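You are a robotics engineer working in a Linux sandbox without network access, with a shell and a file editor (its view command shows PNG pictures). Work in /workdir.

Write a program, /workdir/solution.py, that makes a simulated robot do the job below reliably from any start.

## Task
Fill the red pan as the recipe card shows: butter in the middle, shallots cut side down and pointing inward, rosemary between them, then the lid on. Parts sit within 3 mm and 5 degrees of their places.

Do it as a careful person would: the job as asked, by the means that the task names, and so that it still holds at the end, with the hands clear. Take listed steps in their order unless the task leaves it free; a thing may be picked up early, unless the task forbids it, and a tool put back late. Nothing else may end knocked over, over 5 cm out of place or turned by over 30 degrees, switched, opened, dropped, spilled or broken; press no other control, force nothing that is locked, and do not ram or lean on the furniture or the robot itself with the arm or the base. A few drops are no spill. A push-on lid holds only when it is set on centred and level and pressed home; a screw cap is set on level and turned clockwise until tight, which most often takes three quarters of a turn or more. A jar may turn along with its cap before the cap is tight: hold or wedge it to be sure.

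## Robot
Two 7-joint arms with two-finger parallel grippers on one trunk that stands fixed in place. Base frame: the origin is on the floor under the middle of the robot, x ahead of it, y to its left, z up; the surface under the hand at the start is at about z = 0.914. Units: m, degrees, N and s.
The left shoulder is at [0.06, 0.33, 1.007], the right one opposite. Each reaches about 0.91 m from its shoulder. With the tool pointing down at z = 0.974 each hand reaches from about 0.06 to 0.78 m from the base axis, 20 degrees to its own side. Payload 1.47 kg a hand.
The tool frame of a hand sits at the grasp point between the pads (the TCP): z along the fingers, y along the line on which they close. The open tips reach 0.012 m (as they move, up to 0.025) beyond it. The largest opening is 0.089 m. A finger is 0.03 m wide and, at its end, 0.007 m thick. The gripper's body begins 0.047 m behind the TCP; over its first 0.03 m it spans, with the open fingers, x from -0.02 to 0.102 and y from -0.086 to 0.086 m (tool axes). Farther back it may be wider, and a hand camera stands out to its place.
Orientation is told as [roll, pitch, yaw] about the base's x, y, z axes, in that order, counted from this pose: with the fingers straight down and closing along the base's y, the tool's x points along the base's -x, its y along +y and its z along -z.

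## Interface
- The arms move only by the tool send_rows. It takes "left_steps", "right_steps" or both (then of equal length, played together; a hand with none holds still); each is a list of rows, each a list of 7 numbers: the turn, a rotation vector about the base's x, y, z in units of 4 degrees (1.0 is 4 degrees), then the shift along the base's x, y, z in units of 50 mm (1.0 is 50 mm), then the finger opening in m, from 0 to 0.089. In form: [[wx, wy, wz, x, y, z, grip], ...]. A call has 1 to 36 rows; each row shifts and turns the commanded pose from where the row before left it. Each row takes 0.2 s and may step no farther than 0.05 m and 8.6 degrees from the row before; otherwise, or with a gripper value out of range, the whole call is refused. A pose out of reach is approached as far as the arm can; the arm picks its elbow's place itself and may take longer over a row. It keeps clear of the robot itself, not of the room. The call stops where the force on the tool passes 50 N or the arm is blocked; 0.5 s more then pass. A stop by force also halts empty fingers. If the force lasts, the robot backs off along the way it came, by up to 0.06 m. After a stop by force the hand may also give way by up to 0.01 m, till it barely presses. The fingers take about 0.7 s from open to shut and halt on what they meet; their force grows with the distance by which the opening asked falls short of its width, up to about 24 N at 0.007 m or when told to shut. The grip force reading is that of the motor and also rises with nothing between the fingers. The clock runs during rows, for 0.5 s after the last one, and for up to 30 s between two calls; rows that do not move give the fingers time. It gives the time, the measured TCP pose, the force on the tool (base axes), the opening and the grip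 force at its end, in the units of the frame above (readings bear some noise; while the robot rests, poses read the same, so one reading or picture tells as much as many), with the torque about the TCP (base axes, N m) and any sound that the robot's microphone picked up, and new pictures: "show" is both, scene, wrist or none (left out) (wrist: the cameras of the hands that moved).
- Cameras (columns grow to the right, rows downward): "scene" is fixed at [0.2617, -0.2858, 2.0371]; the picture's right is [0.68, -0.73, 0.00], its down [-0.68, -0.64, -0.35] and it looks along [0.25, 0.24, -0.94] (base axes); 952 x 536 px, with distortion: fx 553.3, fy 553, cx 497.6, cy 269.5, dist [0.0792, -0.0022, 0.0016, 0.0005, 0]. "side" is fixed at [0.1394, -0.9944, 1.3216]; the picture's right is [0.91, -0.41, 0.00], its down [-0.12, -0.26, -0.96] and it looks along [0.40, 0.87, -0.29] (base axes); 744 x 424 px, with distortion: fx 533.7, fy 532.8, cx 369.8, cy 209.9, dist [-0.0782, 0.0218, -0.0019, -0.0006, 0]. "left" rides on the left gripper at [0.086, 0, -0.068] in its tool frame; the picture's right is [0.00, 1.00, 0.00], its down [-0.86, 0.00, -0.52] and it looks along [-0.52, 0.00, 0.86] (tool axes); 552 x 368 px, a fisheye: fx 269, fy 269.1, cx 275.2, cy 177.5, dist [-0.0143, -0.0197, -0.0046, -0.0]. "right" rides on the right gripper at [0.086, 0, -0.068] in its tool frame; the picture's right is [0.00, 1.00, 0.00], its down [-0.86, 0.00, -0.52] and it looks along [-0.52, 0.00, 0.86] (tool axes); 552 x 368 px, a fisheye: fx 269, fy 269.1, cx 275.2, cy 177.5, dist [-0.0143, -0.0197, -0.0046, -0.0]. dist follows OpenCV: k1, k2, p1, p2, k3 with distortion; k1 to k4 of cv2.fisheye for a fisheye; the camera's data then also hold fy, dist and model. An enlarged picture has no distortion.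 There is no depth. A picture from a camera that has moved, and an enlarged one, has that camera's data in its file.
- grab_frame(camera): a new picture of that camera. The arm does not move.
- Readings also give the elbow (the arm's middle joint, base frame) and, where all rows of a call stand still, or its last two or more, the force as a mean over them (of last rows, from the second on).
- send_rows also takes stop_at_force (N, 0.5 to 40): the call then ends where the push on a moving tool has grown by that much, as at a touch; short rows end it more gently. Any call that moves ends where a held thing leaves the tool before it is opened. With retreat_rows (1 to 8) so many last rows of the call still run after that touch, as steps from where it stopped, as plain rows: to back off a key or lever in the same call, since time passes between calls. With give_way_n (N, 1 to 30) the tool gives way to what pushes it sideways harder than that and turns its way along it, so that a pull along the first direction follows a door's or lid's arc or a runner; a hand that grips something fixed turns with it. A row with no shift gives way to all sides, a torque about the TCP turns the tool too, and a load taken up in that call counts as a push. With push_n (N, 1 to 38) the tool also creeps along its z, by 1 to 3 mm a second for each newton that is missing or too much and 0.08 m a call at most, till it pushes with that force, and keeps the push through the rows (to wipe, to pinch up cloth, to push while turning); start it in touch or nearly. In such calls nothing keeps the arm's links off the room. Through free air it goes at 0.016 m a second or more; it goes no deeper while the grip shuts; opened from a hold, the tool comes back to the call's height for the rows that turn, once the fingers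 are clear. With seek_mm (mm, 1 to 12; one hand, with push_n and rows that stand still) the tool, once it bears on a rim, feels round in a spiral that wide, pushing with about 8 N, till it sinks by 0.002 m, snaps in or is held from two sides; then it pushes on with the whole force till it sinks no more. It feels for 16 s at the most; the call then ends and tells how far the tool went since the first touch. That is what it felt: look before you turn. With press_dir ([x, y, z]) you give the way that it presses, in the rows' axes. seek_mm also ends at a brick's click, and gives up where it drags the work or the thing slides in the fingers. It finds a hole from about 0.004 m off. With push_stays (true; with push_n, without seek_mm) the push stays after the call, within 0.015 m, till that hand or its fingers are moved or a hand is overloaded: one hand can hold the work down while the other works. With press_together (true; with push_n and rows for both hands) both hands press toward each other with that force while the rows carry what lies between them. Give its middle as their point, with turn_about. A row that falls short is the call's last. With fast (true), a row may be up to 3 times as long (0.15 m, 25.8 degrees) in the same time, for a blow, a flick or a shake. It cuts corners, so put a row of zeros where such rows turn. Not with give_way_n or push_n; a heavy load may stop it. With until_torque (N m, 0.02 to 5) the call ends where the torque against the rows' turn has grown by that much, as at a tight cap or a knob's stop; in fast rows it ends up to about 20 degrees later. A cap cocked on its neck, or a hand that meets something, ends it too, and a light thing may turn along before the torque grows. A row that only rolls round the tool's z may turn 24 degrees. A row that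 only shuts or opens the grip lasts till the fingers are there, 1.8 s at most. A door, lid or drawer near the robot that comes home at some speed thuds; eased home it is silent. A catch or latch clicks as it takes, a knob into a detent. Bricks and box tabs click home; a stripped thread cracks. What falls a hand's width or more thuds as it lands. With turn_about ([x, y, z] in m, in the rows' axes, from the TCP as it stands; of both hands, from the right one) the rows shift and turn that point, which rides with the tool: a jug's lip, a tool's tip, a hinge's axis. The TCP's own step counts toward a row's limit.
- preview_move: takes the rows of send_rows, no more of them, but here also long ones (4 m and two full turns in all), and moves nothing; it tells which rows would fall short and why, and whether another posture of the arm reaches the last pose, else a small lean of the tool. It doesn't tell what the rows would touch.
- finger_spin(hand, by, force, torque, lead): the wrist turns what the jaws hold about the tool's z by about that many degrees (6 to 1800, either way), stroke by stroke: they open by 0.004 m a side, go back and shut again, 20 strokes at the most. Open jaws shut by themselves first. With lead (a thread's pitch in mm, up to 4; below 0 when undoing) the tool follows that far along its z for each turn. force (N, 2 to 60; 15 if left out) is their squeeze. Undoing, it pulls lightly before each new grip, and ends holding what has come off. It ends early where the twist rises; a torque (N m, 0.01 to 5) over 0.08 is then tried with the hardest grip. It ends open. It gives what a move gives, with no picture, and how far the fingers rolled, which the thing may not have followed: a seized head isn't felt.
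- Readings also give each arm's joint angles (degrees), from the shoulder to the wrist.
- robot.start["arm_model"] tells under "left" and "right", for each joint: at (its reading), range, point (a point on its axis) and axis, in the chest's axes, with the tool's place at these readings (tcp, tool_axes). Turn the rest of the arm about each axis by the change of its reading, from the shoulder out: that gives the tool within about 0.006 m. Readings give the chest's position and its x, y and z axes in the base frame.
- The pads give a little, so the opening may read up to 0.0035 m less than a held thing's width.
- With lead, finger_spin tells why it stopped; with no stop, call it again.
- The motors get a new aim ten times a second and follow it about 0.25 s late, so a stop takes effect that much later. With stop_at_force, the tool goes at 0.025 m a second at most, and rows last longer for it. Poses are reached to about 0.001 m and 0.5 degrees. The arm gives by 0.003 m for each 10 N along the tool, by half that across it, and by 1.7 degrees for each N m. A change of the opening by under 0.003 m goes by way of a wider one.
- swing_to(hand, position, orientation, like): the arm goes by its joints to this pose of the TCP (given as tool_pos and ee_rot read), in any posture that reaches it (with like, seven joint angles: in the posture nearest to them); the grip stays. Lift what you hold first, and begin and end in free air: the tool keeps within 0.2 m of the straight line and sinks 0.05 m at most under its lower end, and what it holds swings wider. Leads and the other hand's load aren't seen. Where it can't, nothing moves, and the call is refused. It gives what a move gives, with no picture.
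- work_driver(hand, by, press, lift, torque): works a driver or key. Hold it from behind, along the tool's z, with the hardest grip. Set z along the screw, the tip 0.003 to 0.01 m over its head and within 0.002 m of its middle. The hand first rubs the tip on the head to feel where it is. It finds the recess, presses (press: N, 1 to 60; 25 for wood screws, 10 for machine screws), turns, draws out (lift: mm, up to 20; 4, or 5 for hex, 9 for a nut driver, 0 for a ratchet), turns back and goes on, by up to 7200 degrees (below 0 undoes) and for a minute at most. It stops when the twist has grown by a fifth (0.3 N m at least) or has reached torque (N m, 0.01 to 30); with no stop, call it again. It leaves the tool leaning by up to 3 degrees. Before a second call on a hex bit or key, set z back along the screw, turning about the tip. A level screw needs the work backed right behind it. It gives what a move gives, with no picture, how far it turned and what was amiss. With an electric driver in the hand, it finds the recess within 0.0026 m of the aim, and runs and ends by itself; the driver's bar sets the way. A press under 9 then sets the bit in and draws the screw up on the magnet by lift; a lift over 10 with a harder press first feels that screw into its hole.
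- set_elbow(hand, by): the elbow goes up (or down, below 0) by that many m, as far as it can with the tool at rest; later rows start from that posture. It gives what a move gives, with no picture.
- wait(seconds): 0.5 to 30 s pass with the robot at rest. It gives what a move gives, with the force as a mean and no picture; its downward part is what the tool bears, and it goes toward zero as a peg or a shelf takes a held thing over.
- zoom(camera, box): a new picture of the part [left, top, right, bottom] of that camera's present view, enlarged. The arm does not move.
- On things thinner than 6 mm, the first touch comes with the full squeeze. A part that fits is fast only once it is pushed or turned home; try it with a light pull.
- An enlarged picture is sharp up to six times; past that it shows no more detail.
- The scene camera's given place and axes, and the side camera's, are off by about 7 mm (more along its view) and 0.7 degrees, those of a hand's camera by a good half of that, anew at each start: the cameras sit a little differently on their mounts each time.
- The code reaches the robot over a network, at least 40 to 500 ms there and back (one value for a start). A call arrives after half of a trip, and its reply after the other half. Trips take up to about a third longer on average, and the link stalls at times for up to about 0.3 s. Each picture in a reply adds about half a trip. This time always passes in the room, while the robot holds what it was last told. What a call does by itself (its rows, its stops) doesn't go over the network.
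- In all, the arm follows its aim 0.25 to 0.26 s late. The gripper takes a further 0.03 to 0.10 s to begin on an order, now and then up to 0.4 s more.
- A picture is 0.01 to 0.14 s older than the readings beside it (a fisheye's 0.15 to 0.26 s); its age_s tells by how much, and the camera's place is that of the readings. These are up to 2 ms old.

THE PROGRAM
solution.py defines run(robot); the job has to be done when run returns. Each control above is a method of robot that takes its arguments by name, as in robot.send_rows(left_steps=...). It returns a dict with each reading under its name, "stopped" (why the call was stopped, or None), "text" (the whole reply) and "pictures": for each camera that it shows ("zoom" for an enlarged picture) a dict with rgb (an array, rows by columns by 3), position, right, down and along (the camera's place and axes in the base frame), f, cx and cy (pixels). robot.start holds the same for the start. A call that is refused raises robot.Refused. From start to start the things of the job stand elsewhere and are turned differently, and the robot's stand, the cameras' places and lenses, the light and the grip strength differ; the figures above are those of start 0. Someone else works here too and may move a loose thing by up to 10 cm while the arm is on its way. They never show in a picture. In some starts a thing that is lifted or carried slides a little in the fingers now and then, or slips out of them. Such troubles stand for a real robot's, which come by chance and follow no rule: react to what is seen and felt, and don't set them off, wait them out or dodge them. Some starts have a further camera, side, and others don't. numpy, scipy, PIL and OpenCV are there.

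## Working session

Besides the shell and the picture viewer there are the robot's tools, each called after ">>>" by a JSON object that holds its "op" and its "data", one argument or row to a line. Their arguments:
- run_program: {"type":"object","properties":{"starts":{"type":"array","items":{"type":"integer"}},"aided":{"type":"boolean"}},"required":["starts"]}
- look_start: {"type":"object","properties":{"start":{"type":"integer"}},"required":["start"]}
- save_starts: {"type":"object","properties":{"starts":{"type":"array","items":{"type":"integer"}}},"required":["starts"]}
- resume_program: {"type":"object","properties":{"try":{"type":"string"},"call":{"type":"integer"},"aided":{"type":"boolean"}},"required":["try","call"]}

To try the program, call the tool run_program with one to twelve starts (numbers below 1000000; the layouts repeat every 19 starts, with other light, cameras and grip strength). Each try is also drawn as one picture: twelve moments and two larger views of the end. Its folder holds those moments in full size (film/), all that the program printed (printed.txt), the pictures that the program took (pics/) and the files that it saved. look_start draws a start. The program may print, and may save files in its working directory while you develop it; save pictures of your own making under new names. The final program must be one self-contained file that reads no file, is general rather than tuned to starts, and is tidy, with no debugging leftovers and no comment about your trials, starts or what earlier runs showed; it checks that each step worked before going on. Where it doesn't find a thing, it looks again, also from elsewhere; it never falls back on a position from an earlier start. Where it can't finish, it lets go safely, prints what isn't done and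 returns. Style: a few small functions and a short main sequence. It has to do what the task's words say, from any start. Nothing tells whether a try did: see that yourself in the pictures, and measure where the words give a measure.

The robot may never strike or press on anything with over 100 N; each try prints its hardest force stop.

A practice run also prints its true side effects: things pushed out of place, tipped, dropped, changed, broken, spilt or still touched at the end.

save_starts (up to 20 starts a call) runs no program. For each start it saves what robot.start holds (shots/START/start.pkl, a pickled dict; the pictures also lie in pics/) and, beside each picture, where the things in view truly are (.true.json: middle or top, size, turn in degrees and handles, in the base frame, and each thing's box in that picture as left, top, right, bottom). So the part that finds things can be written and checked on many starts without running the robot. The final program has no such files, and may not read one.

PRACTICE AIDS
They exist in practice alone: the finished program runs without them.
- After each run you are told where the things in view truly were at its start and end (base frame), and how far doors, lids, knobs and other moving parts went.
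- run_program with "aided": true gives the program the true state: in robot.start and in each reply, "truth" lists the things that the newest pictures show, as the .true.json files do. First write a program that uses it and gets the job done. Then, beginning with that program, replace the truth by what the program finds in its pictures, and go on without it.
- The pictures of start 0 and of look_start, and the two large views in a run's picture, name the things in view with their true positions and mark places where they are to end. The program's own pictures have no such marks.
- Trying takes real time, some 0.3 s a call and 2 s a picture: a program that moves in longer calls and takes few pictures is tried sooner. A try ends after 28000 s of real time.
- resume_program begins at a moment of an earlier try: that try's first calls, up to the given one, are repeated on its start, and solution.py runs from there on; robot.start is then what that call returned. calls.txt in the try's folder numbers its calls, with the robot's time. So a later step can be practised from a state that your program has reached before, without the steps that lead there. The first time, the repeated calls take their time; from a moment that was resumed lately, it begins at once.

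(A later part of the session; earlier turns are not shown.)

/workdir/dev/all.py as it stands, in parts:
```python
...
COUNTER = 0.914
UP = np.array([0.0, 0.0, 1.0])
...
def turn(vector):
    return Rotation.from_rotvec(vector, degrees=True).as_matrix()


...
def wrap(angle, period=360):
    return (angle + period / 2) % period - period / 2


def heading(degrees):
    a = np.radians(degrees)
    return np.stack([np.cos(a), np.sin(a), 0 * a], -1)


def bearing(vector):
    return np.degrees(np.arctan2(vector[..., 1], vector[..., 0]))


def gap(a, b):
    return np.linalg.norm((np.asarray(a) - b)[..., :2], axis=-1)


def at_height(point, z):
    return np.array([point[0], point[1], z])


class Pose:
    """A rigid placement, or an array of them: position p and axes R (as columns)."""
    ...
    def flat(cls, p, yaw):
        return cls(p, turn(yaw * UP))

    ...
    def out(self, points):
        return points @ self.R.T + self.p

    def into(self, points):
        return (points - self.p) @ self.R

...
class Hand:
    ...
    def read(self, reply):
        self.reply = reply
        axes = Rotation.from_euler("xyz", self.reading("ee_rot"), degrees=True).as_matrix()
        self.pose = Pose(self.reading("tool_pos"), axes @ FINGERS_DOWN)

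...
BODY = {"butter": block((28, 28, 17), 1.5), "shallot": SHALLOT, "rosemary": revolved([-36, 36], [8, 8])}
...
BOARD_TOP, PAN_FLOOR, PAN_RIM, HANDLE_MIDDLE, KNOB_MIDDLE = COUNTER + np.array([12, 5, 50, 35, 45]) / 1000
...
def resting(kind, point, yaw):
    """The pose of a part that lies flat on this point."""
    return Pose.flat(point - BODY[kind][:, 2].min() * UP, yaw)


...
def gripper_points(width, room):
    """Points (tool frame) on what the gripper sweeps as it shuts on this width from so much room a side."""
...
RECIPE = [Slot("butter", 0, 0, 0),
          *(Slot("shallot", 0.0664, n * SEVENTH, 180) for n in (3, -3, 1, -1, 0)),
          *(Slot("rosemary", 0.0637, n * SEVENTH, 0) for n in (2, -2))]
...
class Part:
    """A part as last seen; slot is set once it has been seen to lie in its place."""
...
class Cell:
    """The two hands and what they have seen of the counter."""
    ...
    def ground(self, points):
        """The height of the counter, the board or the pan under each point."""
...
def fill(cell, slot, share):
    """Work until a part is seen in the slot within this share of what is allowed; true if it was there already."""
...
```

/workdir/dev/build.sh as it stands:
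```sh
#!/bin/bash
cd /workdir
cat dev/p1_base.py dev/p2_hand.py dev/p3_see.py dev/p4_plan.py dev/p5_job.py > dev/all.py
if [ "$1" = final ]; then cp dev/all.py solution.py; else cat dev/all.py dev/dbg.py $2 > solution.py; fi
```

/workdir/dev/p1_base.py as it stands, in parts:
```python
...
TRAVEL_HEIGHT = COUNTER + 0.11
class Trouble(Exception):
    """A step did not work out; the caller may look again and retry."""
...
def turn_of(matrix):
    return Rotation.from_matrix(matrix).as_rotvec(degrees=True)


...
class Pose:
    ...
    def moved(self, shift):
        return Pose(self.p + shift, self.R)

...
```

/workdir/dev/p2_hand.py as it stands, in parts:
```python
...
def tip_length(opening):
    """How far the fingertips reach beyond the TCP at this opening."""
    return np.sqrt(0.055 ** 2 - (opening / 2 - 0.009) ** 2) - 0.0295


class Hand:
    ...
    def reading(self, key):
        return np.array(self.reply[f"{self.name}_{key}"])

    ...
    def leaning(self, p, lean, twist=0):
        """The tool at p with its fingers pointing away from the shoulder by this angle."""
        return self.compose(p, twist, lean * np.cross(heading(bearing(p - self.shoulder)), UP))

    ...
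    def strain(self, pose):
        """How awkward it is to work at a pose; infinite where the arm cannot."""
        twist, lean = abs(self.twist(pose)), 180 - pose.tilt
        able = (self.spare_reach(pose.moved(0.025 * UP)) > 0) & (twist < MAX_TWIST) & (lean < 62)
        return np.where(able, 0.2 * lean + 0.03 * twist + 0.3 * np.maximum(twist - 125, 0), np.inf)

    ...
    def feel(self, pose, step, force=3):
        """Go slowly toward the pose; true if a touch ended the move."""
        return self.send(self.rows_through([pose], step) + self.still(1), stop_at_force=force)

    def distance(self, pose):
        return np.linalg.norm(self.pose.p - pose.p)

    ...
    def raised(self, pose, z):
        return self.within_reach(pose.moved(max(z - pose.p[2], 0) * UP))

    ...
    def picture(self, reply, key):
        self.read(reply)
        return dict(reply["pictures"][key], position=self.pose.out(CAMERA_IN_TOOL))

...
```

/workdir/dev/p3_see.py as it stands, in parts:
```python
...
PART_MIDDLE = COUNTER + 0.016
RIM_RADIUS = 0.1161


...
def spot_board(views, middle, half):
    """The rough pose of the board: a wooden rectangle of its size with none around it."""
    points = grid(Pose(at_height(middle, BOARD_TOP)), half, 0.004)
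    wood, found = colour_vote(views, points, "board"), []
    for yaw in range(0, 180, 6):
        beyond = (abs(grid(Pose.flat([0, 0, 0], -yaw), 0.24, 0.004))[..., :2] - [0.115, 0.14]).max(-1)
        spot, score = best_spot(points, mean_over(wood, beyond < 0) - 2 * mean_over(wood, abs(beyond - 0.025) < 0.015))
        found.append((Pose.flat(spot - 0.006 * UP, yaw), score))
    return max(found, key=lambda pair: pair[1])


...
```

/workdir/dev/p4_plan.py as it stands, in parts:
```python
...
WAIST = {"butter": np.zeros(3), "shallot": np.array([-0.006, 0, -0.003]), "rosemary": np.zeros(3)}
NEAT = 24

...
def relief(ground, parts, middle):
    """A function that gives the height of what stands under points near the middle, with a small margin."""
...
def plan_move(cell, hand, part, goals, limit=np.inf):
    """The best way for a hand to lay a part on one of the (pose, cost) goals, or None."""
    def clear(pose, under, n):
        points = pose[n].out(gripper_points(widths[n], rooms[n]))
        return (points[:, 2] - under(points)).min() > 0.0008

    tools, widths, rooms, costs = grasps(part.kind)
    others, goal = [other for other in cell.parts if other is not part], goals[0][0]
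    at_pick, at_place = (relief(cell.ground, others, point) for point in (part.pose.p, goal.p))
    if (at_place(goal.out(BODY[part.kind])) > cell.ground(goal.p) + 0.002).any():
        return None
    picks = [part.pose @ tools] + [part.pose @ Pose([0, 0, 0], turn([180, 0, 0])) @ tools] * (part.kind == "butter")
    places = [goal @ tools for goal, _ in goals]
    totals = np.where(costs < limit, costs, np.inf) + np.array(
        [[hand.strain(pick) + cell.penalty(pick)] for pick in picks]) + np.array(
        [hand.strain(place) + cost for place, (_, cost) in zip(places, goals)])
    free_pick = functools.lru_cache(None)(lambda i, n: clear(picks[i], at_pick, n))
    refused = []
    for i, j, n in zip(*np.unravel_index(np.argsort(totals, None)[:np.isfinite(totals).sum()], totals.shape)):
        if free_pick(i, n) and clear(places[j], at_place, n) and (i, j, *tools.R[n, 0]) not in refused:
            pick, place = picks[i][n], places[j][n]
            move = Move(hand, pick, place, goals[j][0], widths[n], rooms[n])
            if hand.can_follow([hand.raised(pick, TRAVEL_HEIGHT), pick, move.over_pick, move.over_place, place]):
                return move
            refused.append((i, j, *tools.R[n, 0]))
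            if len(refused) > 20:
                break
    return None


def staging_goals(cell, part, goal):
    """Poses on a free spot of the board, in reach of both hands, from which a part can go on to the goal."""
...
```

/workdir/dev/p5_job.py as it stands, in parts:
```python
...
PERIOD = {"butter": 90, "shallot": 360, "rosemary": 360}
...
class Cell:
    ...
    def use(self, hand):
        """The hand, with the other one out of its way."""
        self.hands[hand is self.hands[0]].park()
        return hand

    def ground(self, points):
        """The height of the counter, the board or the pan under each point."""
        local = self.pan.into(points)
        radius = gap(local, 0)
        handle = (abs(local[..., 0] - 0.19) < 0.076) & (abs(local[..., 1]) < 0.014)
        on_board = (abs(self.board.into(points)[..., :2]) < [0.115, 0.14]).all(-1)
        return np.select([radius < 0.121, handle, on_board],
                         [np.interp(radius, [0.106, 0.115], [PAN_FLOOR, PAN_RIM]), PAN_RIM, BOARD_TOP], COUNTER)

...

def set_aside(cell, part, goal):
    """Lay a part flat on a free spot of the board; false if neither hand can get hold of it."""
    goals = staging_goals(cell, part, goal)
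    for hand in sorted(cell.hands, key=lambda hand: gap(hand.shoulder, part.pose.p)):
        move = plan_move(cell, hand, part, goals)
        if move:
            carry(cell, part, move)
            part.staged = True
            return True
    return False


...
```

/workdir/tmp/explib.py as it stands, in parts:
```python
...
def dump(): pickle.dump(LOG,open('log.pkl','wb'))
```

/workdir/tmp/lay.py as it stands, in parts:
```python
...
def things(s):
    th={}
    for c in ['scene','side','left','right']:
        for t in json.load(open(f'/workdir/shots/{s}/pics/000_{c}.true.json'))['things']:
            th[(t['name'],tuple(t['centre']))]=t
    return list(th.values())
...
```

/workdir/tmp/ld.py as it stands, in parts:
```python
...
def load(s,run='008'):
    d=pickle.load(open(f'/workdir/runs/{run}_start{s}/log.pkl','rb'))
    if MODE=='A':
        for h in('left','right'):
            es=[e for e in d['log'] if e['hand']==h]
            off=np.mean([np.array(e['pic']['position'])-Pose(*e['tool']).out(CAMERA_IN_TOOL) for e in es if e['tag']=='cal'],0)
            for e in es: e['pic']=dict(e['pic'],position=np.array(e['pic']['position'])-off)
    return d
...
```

```bash
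cd /workdir; cat > tmp/fake.py <<'E'
exec(open('/workdir/dev/all.py').read())
import time,pickle,sys
sys.path.insert(0,'/workdir/tmp')
from lay import things
class Fake:
    def __init__(s,n): s.start=pickle.load(open(f'/workdir/shots/{n}/start.pkl','rb'))
    def preview_move(s,**k): return {'text':'ok'}
def make(n):
    c=Cell(Fake(n));T=things(n)
    t=[t for t in T if 'enamel' in t['name']][0];c.pan=Pose.flat(at_height(np.array(t['centre'])-.0725*heading(t['yaw']),PAN_FLOOR),t['yaw'])
    t=[t for t in T if 'bamboo' in t['name']][0];c.board=Pose.flat(t['centre'],t['yaw'])
    c.helper,c.cook=c.hands
    for t in T:
        k=t['name'].split()[0]
        if k not in BODY: continue
        p=np.array(t['centre']);P=Pose.flat(p,t['yaw'])
        l=c.board.into(p);e=np.abs(l[:2])-[.115,.14];ax=e.argmax();out=c.board.R[:,ax]*np.sign(l[ax])
        if k=='rosemary':
            pit=np.degrees(np.arcsin(max(0,t['foot_top_z'][1]-t['foot_top_z'][0]-.0225*(t['tilt']%90==45)-.016*(t['tilt']%90!=45))/.072))
            if pit>2: P=Pose(p,P.R@turn([0,pit*np.sign(P.R[:,0]@out),0]))
        elif t['tilt']>2:
            R=turn(np.cross(UP,out)*t['tilt']);best=min(np.arange(0,360,1.),key=lambda y:abs(wrap(bearing((R@turn(y*UP))[:,0])-t['yaw'])));P=Pose(p,R@turn(best*UP))
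            if t['tilt']==90: P=Pose(p,turn(t['yaw']*UP)@turn([90,0,0]))
        if P.tilt<1: P=resting(k,at_height(p,BOARD_TOP if p[2]>.93 else COUNTER),t['yaw'])
        c.parts.append(Part(k,P))
    return c
E
cat > tmp/e2.py <<'E'
exec(open('/workdir/tmp/fake.py').read())
def inspect(c,p): pass
def carry(c,part,m):
    h=m.hand;g=part.pose.R.T@m.pick.R
    body=m.pick.into(part.pose.out(BODY[part.kind]))
    pts=gripper_points(m.width,.003);lift=m.place.out(pts)[:,2].min()-c.ground(m.goal.p)
    pit=np.degrees(np.arcsin(g[2,0]));roll=np.degrees(np.arcsin(g[2,1]));sp=wrap(bearing(g[:,1])-90,90 if part.kind=='butter' else 180)
    L.append('%s%s%s(t%d l%d/%d s%d p%d r%d h%.0f%s)'%(h.name[0].upper(),part.kind[0],'>' if gap(m.goal.p,c.pan.p)<.1 else '~',part.pose.tilt,180-m.pick.tilt+.5,180-m.place.tilt+.5,round(sp),round(pit),round(roll),lift*1000,'' if m.opening-m.width>.01 else ' n'))
    part.pose=m.goal
for n in map(int,sys.argv[1:] or range(19)):
    c=make(n);c.fresh=True;L=[];t=time.time()
    def survey(c): c.fresh=True
    try:
        for s in RECIPE: fill(c,s,.5)
    except Trouble as e: L.append(str(e))
    print(n,len(c.parts),'%.0fs'%(time.time()-t),len(L),' '.join(x for x in L if 'l0/0 s0 p0 r0 h2)' not in x and 'l0/0 s0 p0 r0 h1)' not in x))
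E
OMP_NUM_THREADS=1 python3 tmp/e2.py
```

```text
0 8 6s 14 Rb>(t0 l10/10 s0 p10 r0 h1) Ls~(t23 l16/8 s0 p0 r-8 h2) Ls~(t16 l17/0 s0 p0 r0 h1) Ls~(t14 l14/0 s0 p0 r0 h1) Ls~(t0 l0/0 s-15 p0 r0 h1) Lr~(t0 l10/10 s0 p-10 r0 h1) Rr>(t0 l10/10 s0 p10 r0 h1)
shallot: there is no way to move the shallot; looking again
shallot: there is no way to move the shallot; looking again
shallot: there is no way to move the shallot; looking again
shallot: there is no way to move the shallot; looking again
shallot: there is no way to move the shallot; looking again
shallot: there is no way to move the shallot; looking again
shallot: there is no way to move the shallot; looking again
shallot: there is no way to move the shallot; looking again
shallot: there is no way to move the shallot; looking again
shallot: there is no way to move the shallot; looking again
shallot: there is no way to move the shallot; looking again
shallot: there is no way to move the shallot; looking again
shallot: there is no way to move the shallot; looking again
shallot: there is no way to move the shallot; looking again
shallot: there is no way to move the shallot; looking again
1 8 11s 8 Rs>(t0 l0/0 s15 p0 r0 h1) Ls~(t21 l16/10 s0 p-10 r0 h1) Ls~(t21 l16/10 s0 p-10 r0 h3) the shallot could not be put in its place
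2 8 2s 13 Ls~(t20 l15/10 s0 p-10 r0 h1) Ls~(t24 l14/30 s0 p30 r0 h1) Lr~(t16 l16/0 s0 p0 r0 h5) Rr>(t0 l20/20 s0 p20 r0 h2)
3 8 2s 12 Rs>(t0 l10/10 s0 p10 r0 h1) Ls~(t15 l29/45 s-15 p45 r0 h1) Ls~(t0 l10/10 s0 p10 r0 h1) Ls~(t20 l16/10 s0 p10 r0 h1)
4 8 1s 10 Rb>(t0 l20/20 s0 p20 r0 h1) Rs>(t0 l0/0 s-15 p0 r0 h1) Ls~(t29 l10/20 s-15 p20 r0 h1) Rs>(t0 l0/0 s15 p0 r0 h1) Rr>(t0 l20/20 s0 p20 r0 h1)
5 8 1s 10 Rs>(t0 l0/0 s-15 p0 r0 h1) Rs>(t0 l10/10 s0 p10 r0 h1) Rs>(t0 l0/0 s15 p0 r0 h1) Ls~(t0 l30/30 s15 p30 r0 h1) Rr>(t0 l10/10 s0 p-10 r0 h1)
6 8 2s 13 Ls~(t18 l14/10 s0 p-10 r0 h1) Rr>(t0 l10/10 s0 p-10 r0 h1) Lr~(t15 l15/0 s0 p0 r0 h1)
7 8 3s 14 Rb>(t0 l10/10 s0 p10 r0 h1) Rs>(t0 l20/20 s0 p20 r0 h1) Rs>(t0 l10/10 s0 p10 r0 h1) Ls~(t0 l0/0 s-30 p0 r0 h1) Rs>(t0 l20/20 s0 p20 r0 h1) Ls~(t0 l0/0 s30 p0 r0 h1 n) Rs>(t0 l10/10 s15 p10 r0 h1) Rr~(t0 l0/0 s-90 p0 r0 h1) Rr>(t0 l20/20 s0 p20 r0 h2) Lr~(t24 l15/10 s0 p-10 r0 h1)
8 8 3s 14 Lb~(t89 l60/30 s0 p-30 r0 h1) Ls~(t23 l16/8 s0 p0 r8 h2) Lr~(t9 l10/0 s0 p0 r0 h1)
9 8 2s 12 Lb~(t27 l27/0 s0 p0 r0 h5) Rr>(t0 l8/8 s0 p0 r8 h2) Lr~(t17 l18/0 s0 p0 r0 h1)
10 8 2s 11 Rs>(t0 l10/10 s0 p-10 r0 h1) Ls~(t21 l14/8 s0 p0 r-8 h2) Ls~(t20 l14/10 s0 p10 r0 h1) Ls~(t23 l18/10 s0 p-10 r0 h1) Rs>(t0 l10/10 s0 p10 r0 h1)
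11 8 3s 12 Lb~(t35 l36/0 s0 p0 r0 h5) Ls~(t0 l0/0 s-15 p0 r0 h1) Ls~(t25 l22/10 s0 p10 r0 h3) Ls~(t0 l0/0 s-15 p0 r0 h1) Rr>(t0 l0/0 s0 p0 r0 h1 n)
shallot: there is no way to move the shallot; looking again
shallot: there is no way to move the shallot; looking again
shallot: there is no way to move the shallot; looking again
shallot: there is no way to move the shallot; looking again
shallot: there is no way to move the shallot; looking again
shallot: there is no way to move the shallot; looking again
shallot: there is no way to move the shallot; looking again
shallot: there is no way to move the shallot; looking again
shallot: there is no way to move the shallot; looking again
shallot: there is no way to move the shallot; looking again
shallot: there is no way to move the shallot; looking again
shallot: there is no way to move the shallot; looking again
shallot: there is no way to move the shallot; looking again
shallot: there is no way to move the shallot; looking again
shallot: there is no way to move the shallot; looking again
shallot: there is no way to move the shallot; looking again
12 8 10s 8 Ls~(t15 l16/0 s0 p0 r0 h1) the shallot could not be put in its place
shallot: there is no way to move the shallot; looking again
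shallot: there is no way to move the shallot; looking again
shallot: there is no way to move the shallot; looking again
shallot: there is no way to move the shallot; looking again
shallot: there is no way to move the shallot; looking again
shallot: there is no way to move the shallot; looking again
shallot: there is no way to move the shallot; looking again
shallot: there is no way to move the shallot; looking again
shallot: there is no way to move the shallot; looking again
shallot: there is no way to move the shallot; looking again
shallot: there is no way to move the shallot; looking again
shallot: there is no way to move the shallot; looking again
shallot: there is no way to move the shallot; looking again
shallot: there is no way to move the shallot; looking again
shallot: there is no way to move the shallot; looking again
shallot: there is no way to move the shallot; looking again
13 8 10s 9 Rb>(t0 l10/10 s0 p10 r0 h1) Ls~(t19 l19/0 s0 p0 r0 h1) the shallot could not be put in its place
14 8 2s 13 Lb~(t31 l32/0 s0 p0 r0 h7) Rs>(t0 l0/0 s-15 p0 r0 h1) Ls~(t15 l16/0 s0 p0 r0 h1) Ls~(t17 l18/0 s0 p0 r0 h3) Rr>(t0 l10/10 s0 p-10 r0 h1) Rr>(t0 l8/8 s0 p0 r8 h2)
15 8 2s 14 Ls~(t34 l27/8 s-15 p0 r8 h2) Ls~(t0 l0/0 s-30 p0 r0 h1) Ls~(t0 l10/10 s0 p10 r0 h1) Lr~(t18 l11/30 s0 p30 r0 h2)
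16 8 2s 11 Ls~(t15 l15/0 s0 p0 r0 h1) Ls~(t0 l0/0 s15 p0 r0 h1)
17 8 2s 13 Lb~(t0 l10/10 s0 p10 r0 h1) Ls~(t0 l30/30 s15 p30 r0 h1) Rs>(t0 l10/10 s0 p10 r0 h1) Ls~(t0 l0/0 s15 p0 r0 h1) Rr>(t0 l8/8 s0 p0 r-8 h2) Rr>(t0 l10/10 s0 p10 r0 h1)
18 8 1s 10 Rb>(t0 l10/10 s0 p10 r0 h1) Rs>(t0 l0/0 s0 p0 r0 h3) Rs>(t0 l10/10 s0 p10 r0 h1) Rs>(t0 l0/0 s-15 p0 r0 h1) Ls~(t14 l15/0 s0 p0 r0 h3) Rr>(t0 l30/30 s0 p30 r0 h2)
```

```bash
cd /workdir; df -h . | tail -1; du -sh runs; ls runs/008_start1/pics | head -20; ls runs/008_start1/pics | wc -l; head -12 runs/008_start1/calls.txt | cut -c1-200; cat runs/008_start1/pics/$(ls runs/008_start1/pics | grep json | sed -n 12p) | head -30
```

```text
/dev/vda        252G  2.3G   79G   3% /
733M	runs
000_left.json
000_left.png
000_right.json
000_right.png
000_scene.json
000_scene.png
000_side.json
000_side.png
004_scene.json
004_scene.png
007_left.json
007_left.png
009_left.json
009_left.png
012_left.json
012_left.png
014_left.json
014_left.png
017_left.json
017_left.png
74
1 4.7 s send_rows
2 9.3 s send_rows
3 9.4 s grab_frame
4 14.7 s send_rows
5 14.8 s grab_frame
6 18.7 s send_rows
7 18.9 s grab_frame
8 21.8 s send_rows
9 21.9 s grab_frame
10 25.2 s send_rows
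11 25.3 s grab_frame
12 29.2 s send_rows
{"position": [0.542, 0.0262, 1.1013], "right": [-0.6056, -0.7958, 0.0042], "down": [-0.6783, 0.5189, 0.5202], "along": [-0.4162, 0.3123, -0.854], "f": 636.3, "cx": 24.2, "cy": 472.4, "age_s": 0.199}
```

```bash
cd /workdir; python3 - <<'E'
s=open('dev/p2_hand.py').read()
s=s.replace("0.2 * lean + 0.03 * twist + 0.3 * np.maximum(twist - 125, 0)","0.15 * lean + (lean / 18) ** 3 + 0.02 * twist + (twist / 125) ** 10")
open('dev/p2_hand.py','w').write(s)
s=open('dev/p4_plan.py').read()
s=s.replace("NEAT = 24","NEAT = 13")
s=s.replace("np.where(costs < limit, costs, np.inf)","np.where(costs < costs.min() + limit, costs, np.inf)")
s+='''

def plan_nudge(cell, hand, part):
    """Two poses of the shut gripper, just over the board, between which it pushes a part off the board's edge."""
    local = cell.board.into(part.pose.p)[:2]
    beyond = np.append(local - np.clip(local, -BOARD_HALF, BOARD_HALF), 0)
    if not 0 < np.linalg.norm(beyond) < 0.04:
        return None
    outward, points = heading(bearing(cell.board.R @ beyond)), gripper_points(0.004, 0)
    behind = ((part.pose.out(BODY[part.kind]) - part.pose.p) @ outward).min()
    start = at_height(part.pose.out(WAIST[part.kind] / 2), BOARD_TOP + 0.0015) + (behind - 0.013) * outward
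    twist = wrap(bearing(outward) + 90 - bearing(start - hand.shoulder), 180)
    under = relief(cell.ground, [other for other in cell.parts if other is not part], start)
    for lean in range(0, 46, 5):
        axes = hand.leaning(start, lean, twist).R
        depths = points @ axes[2]
        first = Pose(start - axes @ points[depths < depths.min() + 0.0002].mean(0), axes)
        poses, placed = (first, first.moved(0.022 * outward)), first.out(points)
        if all(np.isfinite(hand.strain(pose)) for pose in poses) and (placed[:, 2] > under(placed)).all():
            return poses
    return None
'''
open('dev/p4_plan.py','w').write(s)
s=open('dev/p3_see.py').read()
s=s.replace("RIM_RADIUS = 0.1161","RIM_RADIUS = 0.1161\nBOARD_HALF = np.array([0.115, 0.14])").replace("[..., :2] - [0.115, 0.14])","[..., :2] - BOARD_HALF)")
open('dev/p3_see.py','w').write(s)
s=open('dev/p5_job.py').read()
s=s.replace("< [0.115, 0.14]).all","< BOARD_HALF).all")
s=s.replace('''def set_aside(cell, part, goal):
    """Lay a part flat on a free spot of the board; false if neither hand can get hold of it."""
    goals = staging_goals(cell, part, goal)
    for hand in sorted(cell.hands, key=lambda hand: gap(hand.shoulder, part.pose.p)):
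        move = plan_move(cell, hand, part, goals)
        if move:
            carry(cell, part, move)
            part.staged = True
            return True
    return False
''','''def nudge(hand, part, first, last):
    """Push a part a little way with the shut fingers."""
    hand.opening = 0.004
    try:
        hand.move(hand.raised(first, TRAVEL_HEIGHT))
        if hand.feel(first.moved(0.008 * UP), 0.005) or hand.feel(first, 0.0015) and hand.distance(first) > 0.002:
            raise Trouble("the fingers met something on their way down")
        hand.feel(last, 0.002, force=5)
        part.pose = part.pose.moved((last.p - first.p) / 2)
    finally:
        hand.move(hand.pose.moved(0.02 * UP), hand.raised(hand.pose, TRAVEL_HEIGHT), step=0.02)


def set_aside(cell, part, goal):
    """Lay a part flat on a free spot of the board, or push it to where it can be held; false if neither can be."""
    goals = staging_goals(cell, part, goal)
    hands = sorted(cell.hands, key=lambda hand: gap(hand.shoulder, part.pose.p))
    for hand in hands:
        move = plan_move(cell, hand, part, goals)
        if move:
            carry(cell, part, move)
            part.staged = True
            return True
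    for hand in hands:
        poses = plan_nudge(cell, hand, part)
        if poses:
            nudge(cell.use(hand), part, *poses)
            return True
    return False
''')
open('dev/p5_job.py','w').write(s)
s=open('tmp/e2.py').read()
s=s.replace("for n in map(","def nudge(h,part,a,b):\n    L.append('NUDGE%s l%d'%(h.name[0],180-a.tilt+.5));part.pose=part.pose.moved((b.p-a.p)/2)\nCell.use=lambda s,h:h\nfor n in map(")
open('tmp/e2.py','w').write(s)
E
cat > dev/dbg.py <<'E'


# ================================================================ development logging
import pickle as _pk, time as _tm, traceback as _tb
_F = open('log.txt', 'w'); _P = open('log.pkl', 'wb'); _S = dict(truth=[], t=0, n=0, cell=None, short=[])
def _log(*a):
    print('%6.1f #%d' % (_S['t'], _S['n']), *a, file=_F, flush=True)
def print(*a, _p=print, **k):
    if 'file' in k: return _p(*a, **k)
    _log('PRINT', *a); _p('%d' % _S['t'], *[str(x)[:110] for x in a])
def _keep(tag, views, **k):
    vs = [dict(v.picture, rgb=cv2.imencode('.png', v.picture['rgb'], [cv2.IMWRITE_PNG_COMPRESSION, 1])[1]) for v in views]
    _pk.dump(dict(tag=tag, t=_S['t'], n=_S['n'], pics=vs, truth=_S['truth'], **k), _P); _P.flush()
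def _r(x, n=1): return np.round(x, n).tolist()
def _truth(kind, p):
    ts = [t for t in _S['truth'] if kind in t['name']]
    return min(ts, key=lambda t: np.linalg.norm(np.array(t['centre']) - p)) if ts else None
def _cmp(kind, pose):
    t = _truth(kind, pose.p)
    return '' if not t else 'err %s yaw %.1f tilt %.0f/%d' % (_r((pose.p - t['centre']) * 1000), wrap(pose.yaw - t['yaw'], PERIOD.get(kind, 180)), pose.tilt, t['tilt'])
class _Robot:
    def __init__(s, r): s.r = r; s.start = r.start; s.Refused = r.Refused
    def __getattr__(s, name):
        def call(**k):
            try: out = getattr(s.r, name)(**k)
            except Exception as e:
                _log('EXC', name, e); raise
            _S['n'] += 1; _S['t'] = out.get('time_s', _S['t'])
            if name == 'grab_frame' and out.get('truth'): _S['truth'] = out['truth']
            if out.get('stopped'): _log('  stopped', name, out['stopped'][:150])
            if name == 'preview_move' and 'fall short' in out['text']: _log('  preview', out['text'][:300])
            for line in out['text'].splitlines():
                if 'sound' in line.lower() or 'heard' in line.lower(): _log('  SOUND', line)
            return out
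        return call
def _wrap(name, before=None, after=None, owner=None):
    f = getattr(owner, name) if owner else globals()[name]
    def g(*a, **k):
        if before: before(*a, **k)
        out = f(*a, **k)
        if after: after(out, *a, **k)
        return out
    setattr(owner, name, g) if owner else globals().__setitem__(name, g)
def _meta(h):
    c = _S['cell']
    return dict(hand=h.name, mount=(h.mount.p, h.mount.R), white=h.white, pan=(c.pan.p, c.pan.R), board=(c.board.p, c.board.R))
def _st(h): return '%s p%s tw%.0f lean%.0f j7 %.0f w%.1f g%.1f F%s' % (h.name, _r(h.pose.p, 4), h.twist(h.pose), 180 - h.pose.tilt, h.reading('joint angles')[6], h.reading('width') * 1000, h.reading('grip_force'), _r(h.reading('ft_force')))
def _err(h, pose): return 'd%s r%s' % (_r((h.pose.p - pose.p) * 1000), _r(turn_of(h.pose.R @ pose.R.T)))
_wrap('__init__', after=lambda o, s, r: _S.update(cell=s), owner=Cell)
_wrap('look', after=lambda o, h, p, *a: _keep('look', o[0] + o[1], point=p, kind=_S.get('kind'), **_meta(h)), owner=Hand)
_wrap('sweep', after=lambda o, h, p: _keep('sweep', o, point=p, **_meta(h)), owner=Hand)
_wrap('overview', after=lambda o, c: _log('overview', _r(c.pan.p, 3), _r(c.board.p, 3), c.cook.name))
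def _surveyed(o, c):
    t = _truth('enamel', c.pan.p)
    _log('survey pan', _r(c.pan.p, 4), _r(c.pan.yaw), t and (_r((c.pan.out(np.array([.0725, 0, .02])) - t['centre']) * 1000), t['yaw']), 'board', _cmp('bamboo', c.board), 'cpu %.0f' % _tm.process_time())
    for p in c.parts: _log('   ', p.kind, _r(p.pose.p, 3), bool(p.slot), _cmp(p.kind, p.pose))
_wrap('survey', after=_surveyed)
_wrap('inspect', before=lambda c, p: _S.update(kind=p.kind), after=lambda o, c, p: _log('inspect', p.kind, _r(p.pose.p, 4), _r(p.pose.yaw), 'tilt %.0f' % p.pose.tilt, _cmp(p.kind, p.pose)))
_wrap('measure_rim', after=lambda o, v, c: _log('  rim', _r((o - c)[:2] * 1000)))
def _mis(o, p, g):
    if gap(p.pose.p, g.p) < .03: _log('  OFF %s %.2f' % (p.kind, o), _r(g.into(p.pose.p) * 1000), _r(wrap(p.pose.yaw - g.yaw, PERIOD[p.kind])))
_wrap('misplacement', after=_mis)
def _carry(c, part, m):
    g = part.pose.R.T @ m.pick.R
    tag = m.hand.name[0].upper() + part.kind[0] + ('~' if gap(m.goal.p, c.pan.p) > .1 else '!' if gap(part.pose.p, m.goal.p) < .02 else '>')
    _S['short'].append(tag)
    _log('CARRY', tag, 'lean %.0f/%.0f twist %.0f/%.0f spin %.0f pitch %.0f roll %.0f at %s w %.0f/%.0f' % (180 - m.pick.tilt, 180 - m.place.tilt, m.hand.twist(m.pick), m.hand.twist(m.place), wrap(bearing(g[:, 1]) - 90, 180), np.degrees(np.arcsin(g[2, 0])), np.degrees(np.arcsin(g[2, 1])), _r(part.pose.into(m.pick.out(UP * tip_length(m.width))) * 1000), m.width * 1000, m.opening * 1000), 'goal', _r(m.goal.p, 4), _r(m.goal.yaw))
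_wrap('carry', before=_carry)
_wrap('nudge', before=lambda h, p, a, b: (_S['short'].append('N'), _log('NUDGE', _r(a.p, 4), _r(b.p, 4))), after=lambda o, h, p, a, b: _log('  nudged', _st(h)))
_wrap('take', after=lambda o, h, pick, *a: _log('  took', _st(h), _err(h, pick)))
_wrap('set_down', before=lambda h, pose: _log('  over', _st(h)), after=lambda o, h, pose: _log('  down', _st(h), _err(h, pose)))
_wrap('measure_knob', before=lambda h, n: _S.update(kind='knob'), after=lambda o, h, n: _log('knob', _r(o, 4), _truth('lid', o)))
_wrap('spot_knob', after=lambda o, v, n, step: o[1] > .1 and _log('  spot_knob', _r(o[0], 4), _r(o[1], 2), step))
_wrap('lid_path', after=lambda o, c, h, k: _log('LID', [_r(p.p, 3) for p in o], 'lean %.0f' % (180 - o[0].tilt)))
_run = run
def run(robot):
    try: _run(_Robot(robot))
    except Exception:
        _log(_tb.format_exc()); print(_tb.format_exc()[-600:], file=__import__('sys').stdout)
    print('cpu %.0f' % _tm.process_time(), ' '.join(_S['short']))
E
dev/build.sh; OMP_NUM_THREADS=1 python3 tmp/e2.py 0 1 7 8 12 13 18
```

```text
0 8 5s 14 Rb>(t0 l10/10 s0 p10 r0 h1) Ls~(t23 l16/8 s0 p0 r-8 h2) Ls~(t16 l17/0 s0 p0 r0 h1) Ls~(t14 l14/0 s0 p0 r0 h1) Ls~(t0 l0/0 s-15 p0 r0 h1) Lr~(t0 l10/10 s0 p-10 r0 h1) Rr>(t0 l10/10 s0 p10 r0 h1)
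1 8 2s 14 Rs>(t0 l0/0 s15 p0 r0 h1) NUDGEl l0 Ls~(t0 l8/8 s0 p0 r-8 h2 n) Ls~(t21 l16/10 s0 p10 r0 h1) Ls~(t21 l16/10 s0 p-10 r0 h3) Lr~(t6 l4/10 s0 p10 r0 h1) Lr~(t0 l0/0 s90 p0 r0 h1)
7 8 2s 14 Rb>(t0 l10/10 s0 p10 r0 h1) Rs>(t0 l20/20 s0 p20 r0 h1) Rs>(t0 l10/10 s0 p10 r0 h1) Ls~(t0 l0/0 s-30 p0 r0 h1) Rs>(t0 l20/20 s0 p20 r0 h1) Ls~(t0 l0/0 s30 p0 r0 h1 n) Rs>(t0 l10/10 s15 p10 r0 h1) Rr~(t0 l0/0 s-90 p0 r0 h1) Rr>(t0 l20/20 s0 p20 r0 h2) Lr~(t24 l15/10 s0 p-10 r0 h1)
8 8 1s 14 Lb~(t89 l60/30 s0 p-30 r0 h1) Ls~(t23 l16/8 s0 p0 r8 h2) Lr~(t9 l10/0 s0 p0 r0 h1)
12 8 3s 17 NUDGEl l10 Ls~(t0 l8/8 s0 p0 r8 h2) NUDGEl l0 Ls~(t0 l0/0 s0 p0 r0 h1 n) Ls~(t15 l16/0 s0 p0 r0 h1) Lr~(t0 l0/0 s90 p0 r0 h1)
13 8 2s 13 Rb>(t0 l10/10 s0 p10 r0 h1) NUDGEl l0 Ls~(t0 l10/10 s0 p10 r0 h1 n) Ls~(t19 l19/0 s0 p0 r0 h1)
18 8 1s 11 Rb>(t0 l10/10 s0 p10 r0 h1) Rs>(t0 l0/0 s0 p0 r0 h3) Rs>(t0 l10/10 s0 p10 r0 h1) Rs>(t0 l0/0 s-15 p0 r0 h1) Ls~(t14 l15/0 s0 p0 r0 h3)
```

>>> {"op": "run_program", "data": {
  "starts": [0,1,6,7],
  "aided": true
}}

```text
start 0: the program ran to its end; ended at 23 s after 10 calls; force stops 0; side effects: none; picture: runs/009_start0/film.png
truly, at the start (base frame, m): red enamel pan middle [0.518, -0.184, 0.939], turned -125.0 degrees; butter pat middle [0.585, 0.133, 0.934], turned 139.0 degrees; shallot half middle [0.616, 0.308, 0.929], turned 90.0 degrees; shallot half middle [0.418, 0.319, 0.923], turned -56.0 degrees; shallot half middle [0.378, 0.255, 0.931], turned 175.0 degrees; shallot half middle [0.369, 0.113, 0.929], turned -110.0 degrees; shallot half middle [0.71, 0.264, 0.923], turned -166.0 degrees; rosemary sprig middle [0.499, 0.23, 0.934], turned -88.0 degrees; rosemary sprig middle [0.712, 0.11, 0.922], turned 85.0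 degrees; glass pan lid middle [0.521, -0.381, 0.94], turned -62.0 degrees; bamboo board middle [0.531, 0.173, 0.92], turned -94.0 degrees
truly, at the end (base frame, m): red enamel pan middle [0.518, -0.184, 0.939], turned -125.0 degrees; butter pat middle [0.585, 0.133, 0.934], turned 139.0 degrees; shallot half middle [0.616, 0.308, 0.929], turned 90.0 degrees; shallot half middle [0.418, 0.319, 0.923], turned -56.0 degrees; shallot half middle [0.378, 0.255, 0.931], turned 175.0 degrees; shallot half middle [0.369, 0.113, 0.929], turned -110.0 degrees; shallot half middle [0.71, 0.264, 0.923], turned -166.0 degrees; rosemary sprig middle [0.499, 0.23, 0.934], turned -88.0 degrees; rosemary sprig middle [0.712, 0.11, 0.922], turned 85.0 degrees; glass pan lid middle [0.521, -0.381, 0.94], turned -62.0 degrees; bamboo board middle [0.531, 0.173, 0.92], turned -94.0 degrees
    return self.picture(self.robot.grab_frame(camera=self.name), self.name)
           ~~~~~~~~~~~~^^^^^^^^^^^^^^^^^^^^^^^^^^^^^^^^^^^^^^^^^^^^^^^^^^^^
  File "solution.py", line 363, in picture
    self.read(reply)
    ~~~~~~~~~^^^^^^^
  File "solution.py", line 245, in read
    axes = Rotation.from_euler("xyz", self.reading("ee_rot"), degrees=True).as_matrix()
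                                      ~~~~~~~~~~~~^^^^^^^^^^
  File "solution.py", line 249, in reading
    return np.array(self.reply[f"{self.name}_{key}"])
                    ~~~~~~~~~~^^^^^^^^^^^^^^^^^^^^^^
KeyError: 'left_ee_rot'

23 cpu 4

start 1: the program ran to its end; ended at 23 s after 10 calls; force stops 0; side effects: none; picture: runs/009_start1/film.png
truly, at the start (base frame, m): red enamel pan middle [0.418, -0.334, 0.939], turned -125.0 degrees; butter pat middle [0.379, 0.057, 0.934], turned 104.0 degrees; shallot half middle [0.466, 0.022, 0.935], turned 53.0 degrees; shallot half middle [0.481, 0.18, 0.93], turned 42.0 degrees; shallot half middle [0.627, 0.173, 0.93], turned -48.0 degrees; shallot half middle [0.322, 0.152, 0.923], turned 83.0 degrees; shallot half middle [0.385, 0.139, 0.935], turned -137.0 degrees; rosemary sprig middle [0.648, 0.028, 0.925], turned 16.0 degrees; rosemary sprig middle [0.32, 0.004, 0.922], turned -100.0 degrees; glass pan lid middle [0.391, -0.59, 0.94], turned -91.0 degrees; bamboo board middle [0.475, 0.051, 0.92], turned -92.0 degrees
truly, at the end (base frame, m): red enamel pan middle [0.418, -0.334, 0.939], turned -125.0 degrees; butter pat middle [0.379, 0.057, 0.934], turned 104.0 degrees; shallot half middle [0.466, 0.022, 0.935], turned 53.0 degrees; shallot half middle [0.481, 0.18, 0.93], turned 42.0 degrees; shallot half middle [0.627, 0.173, 0.93], turned -48.0 degrees; shallot half middle [0.322, 0.152, 0.923], turned 83.0 degrees; shallot half middle [0.385, 0.139, 0.935], turned -137.0 degrees; rosemary sprig middle [0.648, 0.028, 0.925], turned 16.0 degrees; rosemary sprig middle [0.32, 0.004, 0.922], turned -100.0 degrees; glass pan lid middle [0.391, -0.59, 0.94], turned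 -91.0 degrees; bamboo board middle [0.475, 0.051, 0.92], turned -92.0 degrees; recipe card middle [0.708, -0.503, 1.047], turned -88.0 degrees
    return self.picture(self.robot.grab_frame(camera=self.name), self.name)
           ~~~~~~~~~~~~^^^^^^^^^^^^^^^^^^^^^^^^^^^^^^^^^^^^^^^^^^^^^^^^^^^^
  File "solution.py", line 363, in picture
    self.read(reply)
    ~~~~~~~~~^^^^^^^
  File "solution.py", line 245, in read
    axes = Rotation.from_euler("xyz", self.reading("ee_rot"), degrees=True).as_matrix()
                                      ~~~~~~~~~~~~^^^^^^^^^^
  File "solution.py", line 249, in reading
    return np.array(self.reply[f"{self.name}_{key}"])
                    ~~~~~~~~~~^^^^^^^^^^^^^^^^^^^^^^
KeyError: 'left_ee_rot'

23 cpu 4

start 6: the program ran to its end; ended at 24 s after 10 calls; force stops 0; side effects: none; picture: runs/009_start6/film.png
truly, at the start (base frame, m): red enamel pan middle [0.467, -0.139, 0.939], turned -121.0 degrees; butter pat middle [0.357, 0.162, 0.934], turned 67.0 degrees; shallot half middle [0.447, 0.13, 0.935], turned -16.0 degrees; shallot half middle [0.638, 0.16, 0.93], turned -126.0 degrees; shallot half middle [0.39, 0.364, 0.923], turned -26.0 degrees; shallot half middle [0.683, 0.233, 0.923], turned 23.0 degrees; shallot half middle [0.48, 0.364, 0.923], turned 173.0 degrees; rosemary sprig middle [0.317, 0.222, 0.928], turned -167.0 degrees; rosemary sprig middle [0.543, 0.164, 0.934], turned 166.0 degrees; glass pan lid middle [0.499, -0.391, 0.94], turned -94.0 degrees; bamboo board middle [0.48, 0.21, 0.92], turned -90.0 degrees
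truly, at the end (base frame, m): red enamel pan middle [0.467, -0.139, 0.939], turned -121.0 degrees; butter pat middle [0.357, 0.162, 0.934], turned 67.0 degrees; shallot half middle [0.447, 0.13, 0.935], turned -16.0 degrees; shallot half middle [0.638, 0.16, 0.93], turned -126.0 degrees; shallot half middle [0.39, 0.364, 0.923], turned -26.0 degrees; shallot half middle [0.683, 0.233, 0.923], turned 23.0 degrees; shallot half middle [0.48, 0.364, 0.923], turned 173.0 degrees; rosemary sprig middle [0.317, 0.222, 0.928], turned -167.0 degrees; rosemary sprig middle [0.543, 0.164, 0.934], turned 166.0 degrees; glass pan lid middle [0.499, -0.391, 0.94], turned -94.0 degrees; bamboo board middle [0.48, 0.21, 0.92], turned -90.0 degrees
    return self.picture(self.robot.grab_frame(camera=self.name), self.name)
           ~~~~~~~~~~~~^^^^^^^^^^^^^^^^^^^^^^^^^^^^^^^^^^^^^^^^^^^^^^^^^^^^
  File "solution.py", line 363, in picture
    self.read(reply)
    ~~~~~~~~~^^^^^^^
  File "solution.py", line 245, in read
    axes = Rotation.from_euler("xyz", self.reading("ee_rot"), degrees=True).as_matrix()
                                      ~~~~~~~~~~~~^^^^^^^^^^
  File "solution.py", line 249, in reading
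    return np.array(self.reply[f"{self.name}_{key}"])
                    ~~~~~~~~~~^^^^^^^^^^^^^^^^^^^^^^
KeyError: 'left_ee_rot'

23 cpu 4

start 7: the program ran to its end; ended at 27 s after 10 calls; force stops 0; side effects: none; picture: runs/009_start7/film.png
truly, at the start (base frame, m): red enamel pan middle [0.745, -0.234, 0.939], turned -79.0 degrees; butter pat middle [0.527, 0.156, 0.934], turned -112.0 degrees; shallot half middle [0.46, 0.195, 0.935], turned 139.0 degrees; shallot half middle [0.583, 0.123, 0.935], turned 41.0 degrees; shallot half middle [0.516, 0.275, 0.923], turned -68.0 degrees; shallot half middle [0.304, 0.058, 0.923], turned -116.0 degrees; shallot half middle [0.664, 0.151, 0.923], turned 33.0 degrees; rosemary sprig middle [0.422, 0.159, 0.932], turned 159.0 degrees; rosemary sprig middle [0.415, -0.068, 0.922], turned 135.0 degrees; glass pan lid middle [0.892, -0.405, 0.94], turned -32.0 degrees; bamboo board middle [0.502, 0.067, 0.92], turned -43.0 degrees
truly, at the end (base frame, m): red enamel pan middle [0.745, -0.234, 0.939], turned -79.0 degrees; butter pat middle [0.527, 0.156, 0.934], turned -112.0 degrees; shallot half middle [0.46, 0.195, 0.935], turned 139.0 degrees; shallot half middle [0.583, 0.123, 0.935], turned 41.0 degrees; shallot half middle [0.516, 0.275, 0.923], turned -68.0 degrees; shallot half middle [0.304, 0.058, 0.923], turned -116.0 degrees; shallot half middle [0.664, 0.151, 0.923], turned 33.0 degrees; rosemary sprig middle [0.422, 0.159, 0.932], turned 159.0 degrees; rosemary sprig middle [0.415, -0.068, 0.922], turned 135.0 degrees; glass pan lid middle [0.892, -0.405, 0.94], turned -32.0 degrees; bamboo board middle [0.502, 0.067, 0.92], turned -43.0 degrees
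    return self.picture(self.robot.grab_frame(camera=self.name), self.name)
           ~~~~~~~~~~~~^^^^^^^^^^^^^^^^^^^^^^^^^^^^^^^^^^^^^^^^^^^^^^^^^^^^
  File "solution.py", line 363, in picture
    self.read(reply)
    ~~~~~~~~~^^^^^^^
  File "solution.py", line 245, in read
    axes = Rotation.from_euler("xyz", self.reading("ee_rot"), degrees=True).as_matrix()
                                      ~~~~~~~~~~~~^^^^^^^^^^
  File "solution.py", line 249, in reading
    return np.array(self.reply[f"{self.name}_{key}"])
                    ~~~~~~~~~~^^^^^^^^^^^^^^^^^^^^^^
KeyError: 'left_ee_rot'

26 cpu 4
```

```bash
cd /workdir; python3 - <<'E'
s=open('dev/p2_hand.py').read()
s=s.replace('''        self.read(reply)
        return dict(reply["pictures"]''','''        return dict(reply["pictures"]''')
open('dev/p2_hand.py','w').write(s)
E
dev/build.sh; cat runs/009_start*/log.txt | grep overview
```

```text
  13.6 #8 overview [0.556, -0.135, 0.954] [0.522, 0.168, 0.92] right
  13.3 #8 overview [0.466, -0.27, 0.954] [0.474, 0.056, 0.92] right
  13.9 #8 overview [0.502, -0.078, 0.954] [0.474, 0.212, 0.92] right
  14.7 #8 overview [0.736, -0.168, 0.954] [0.506, 0.064, 0.92] right
```

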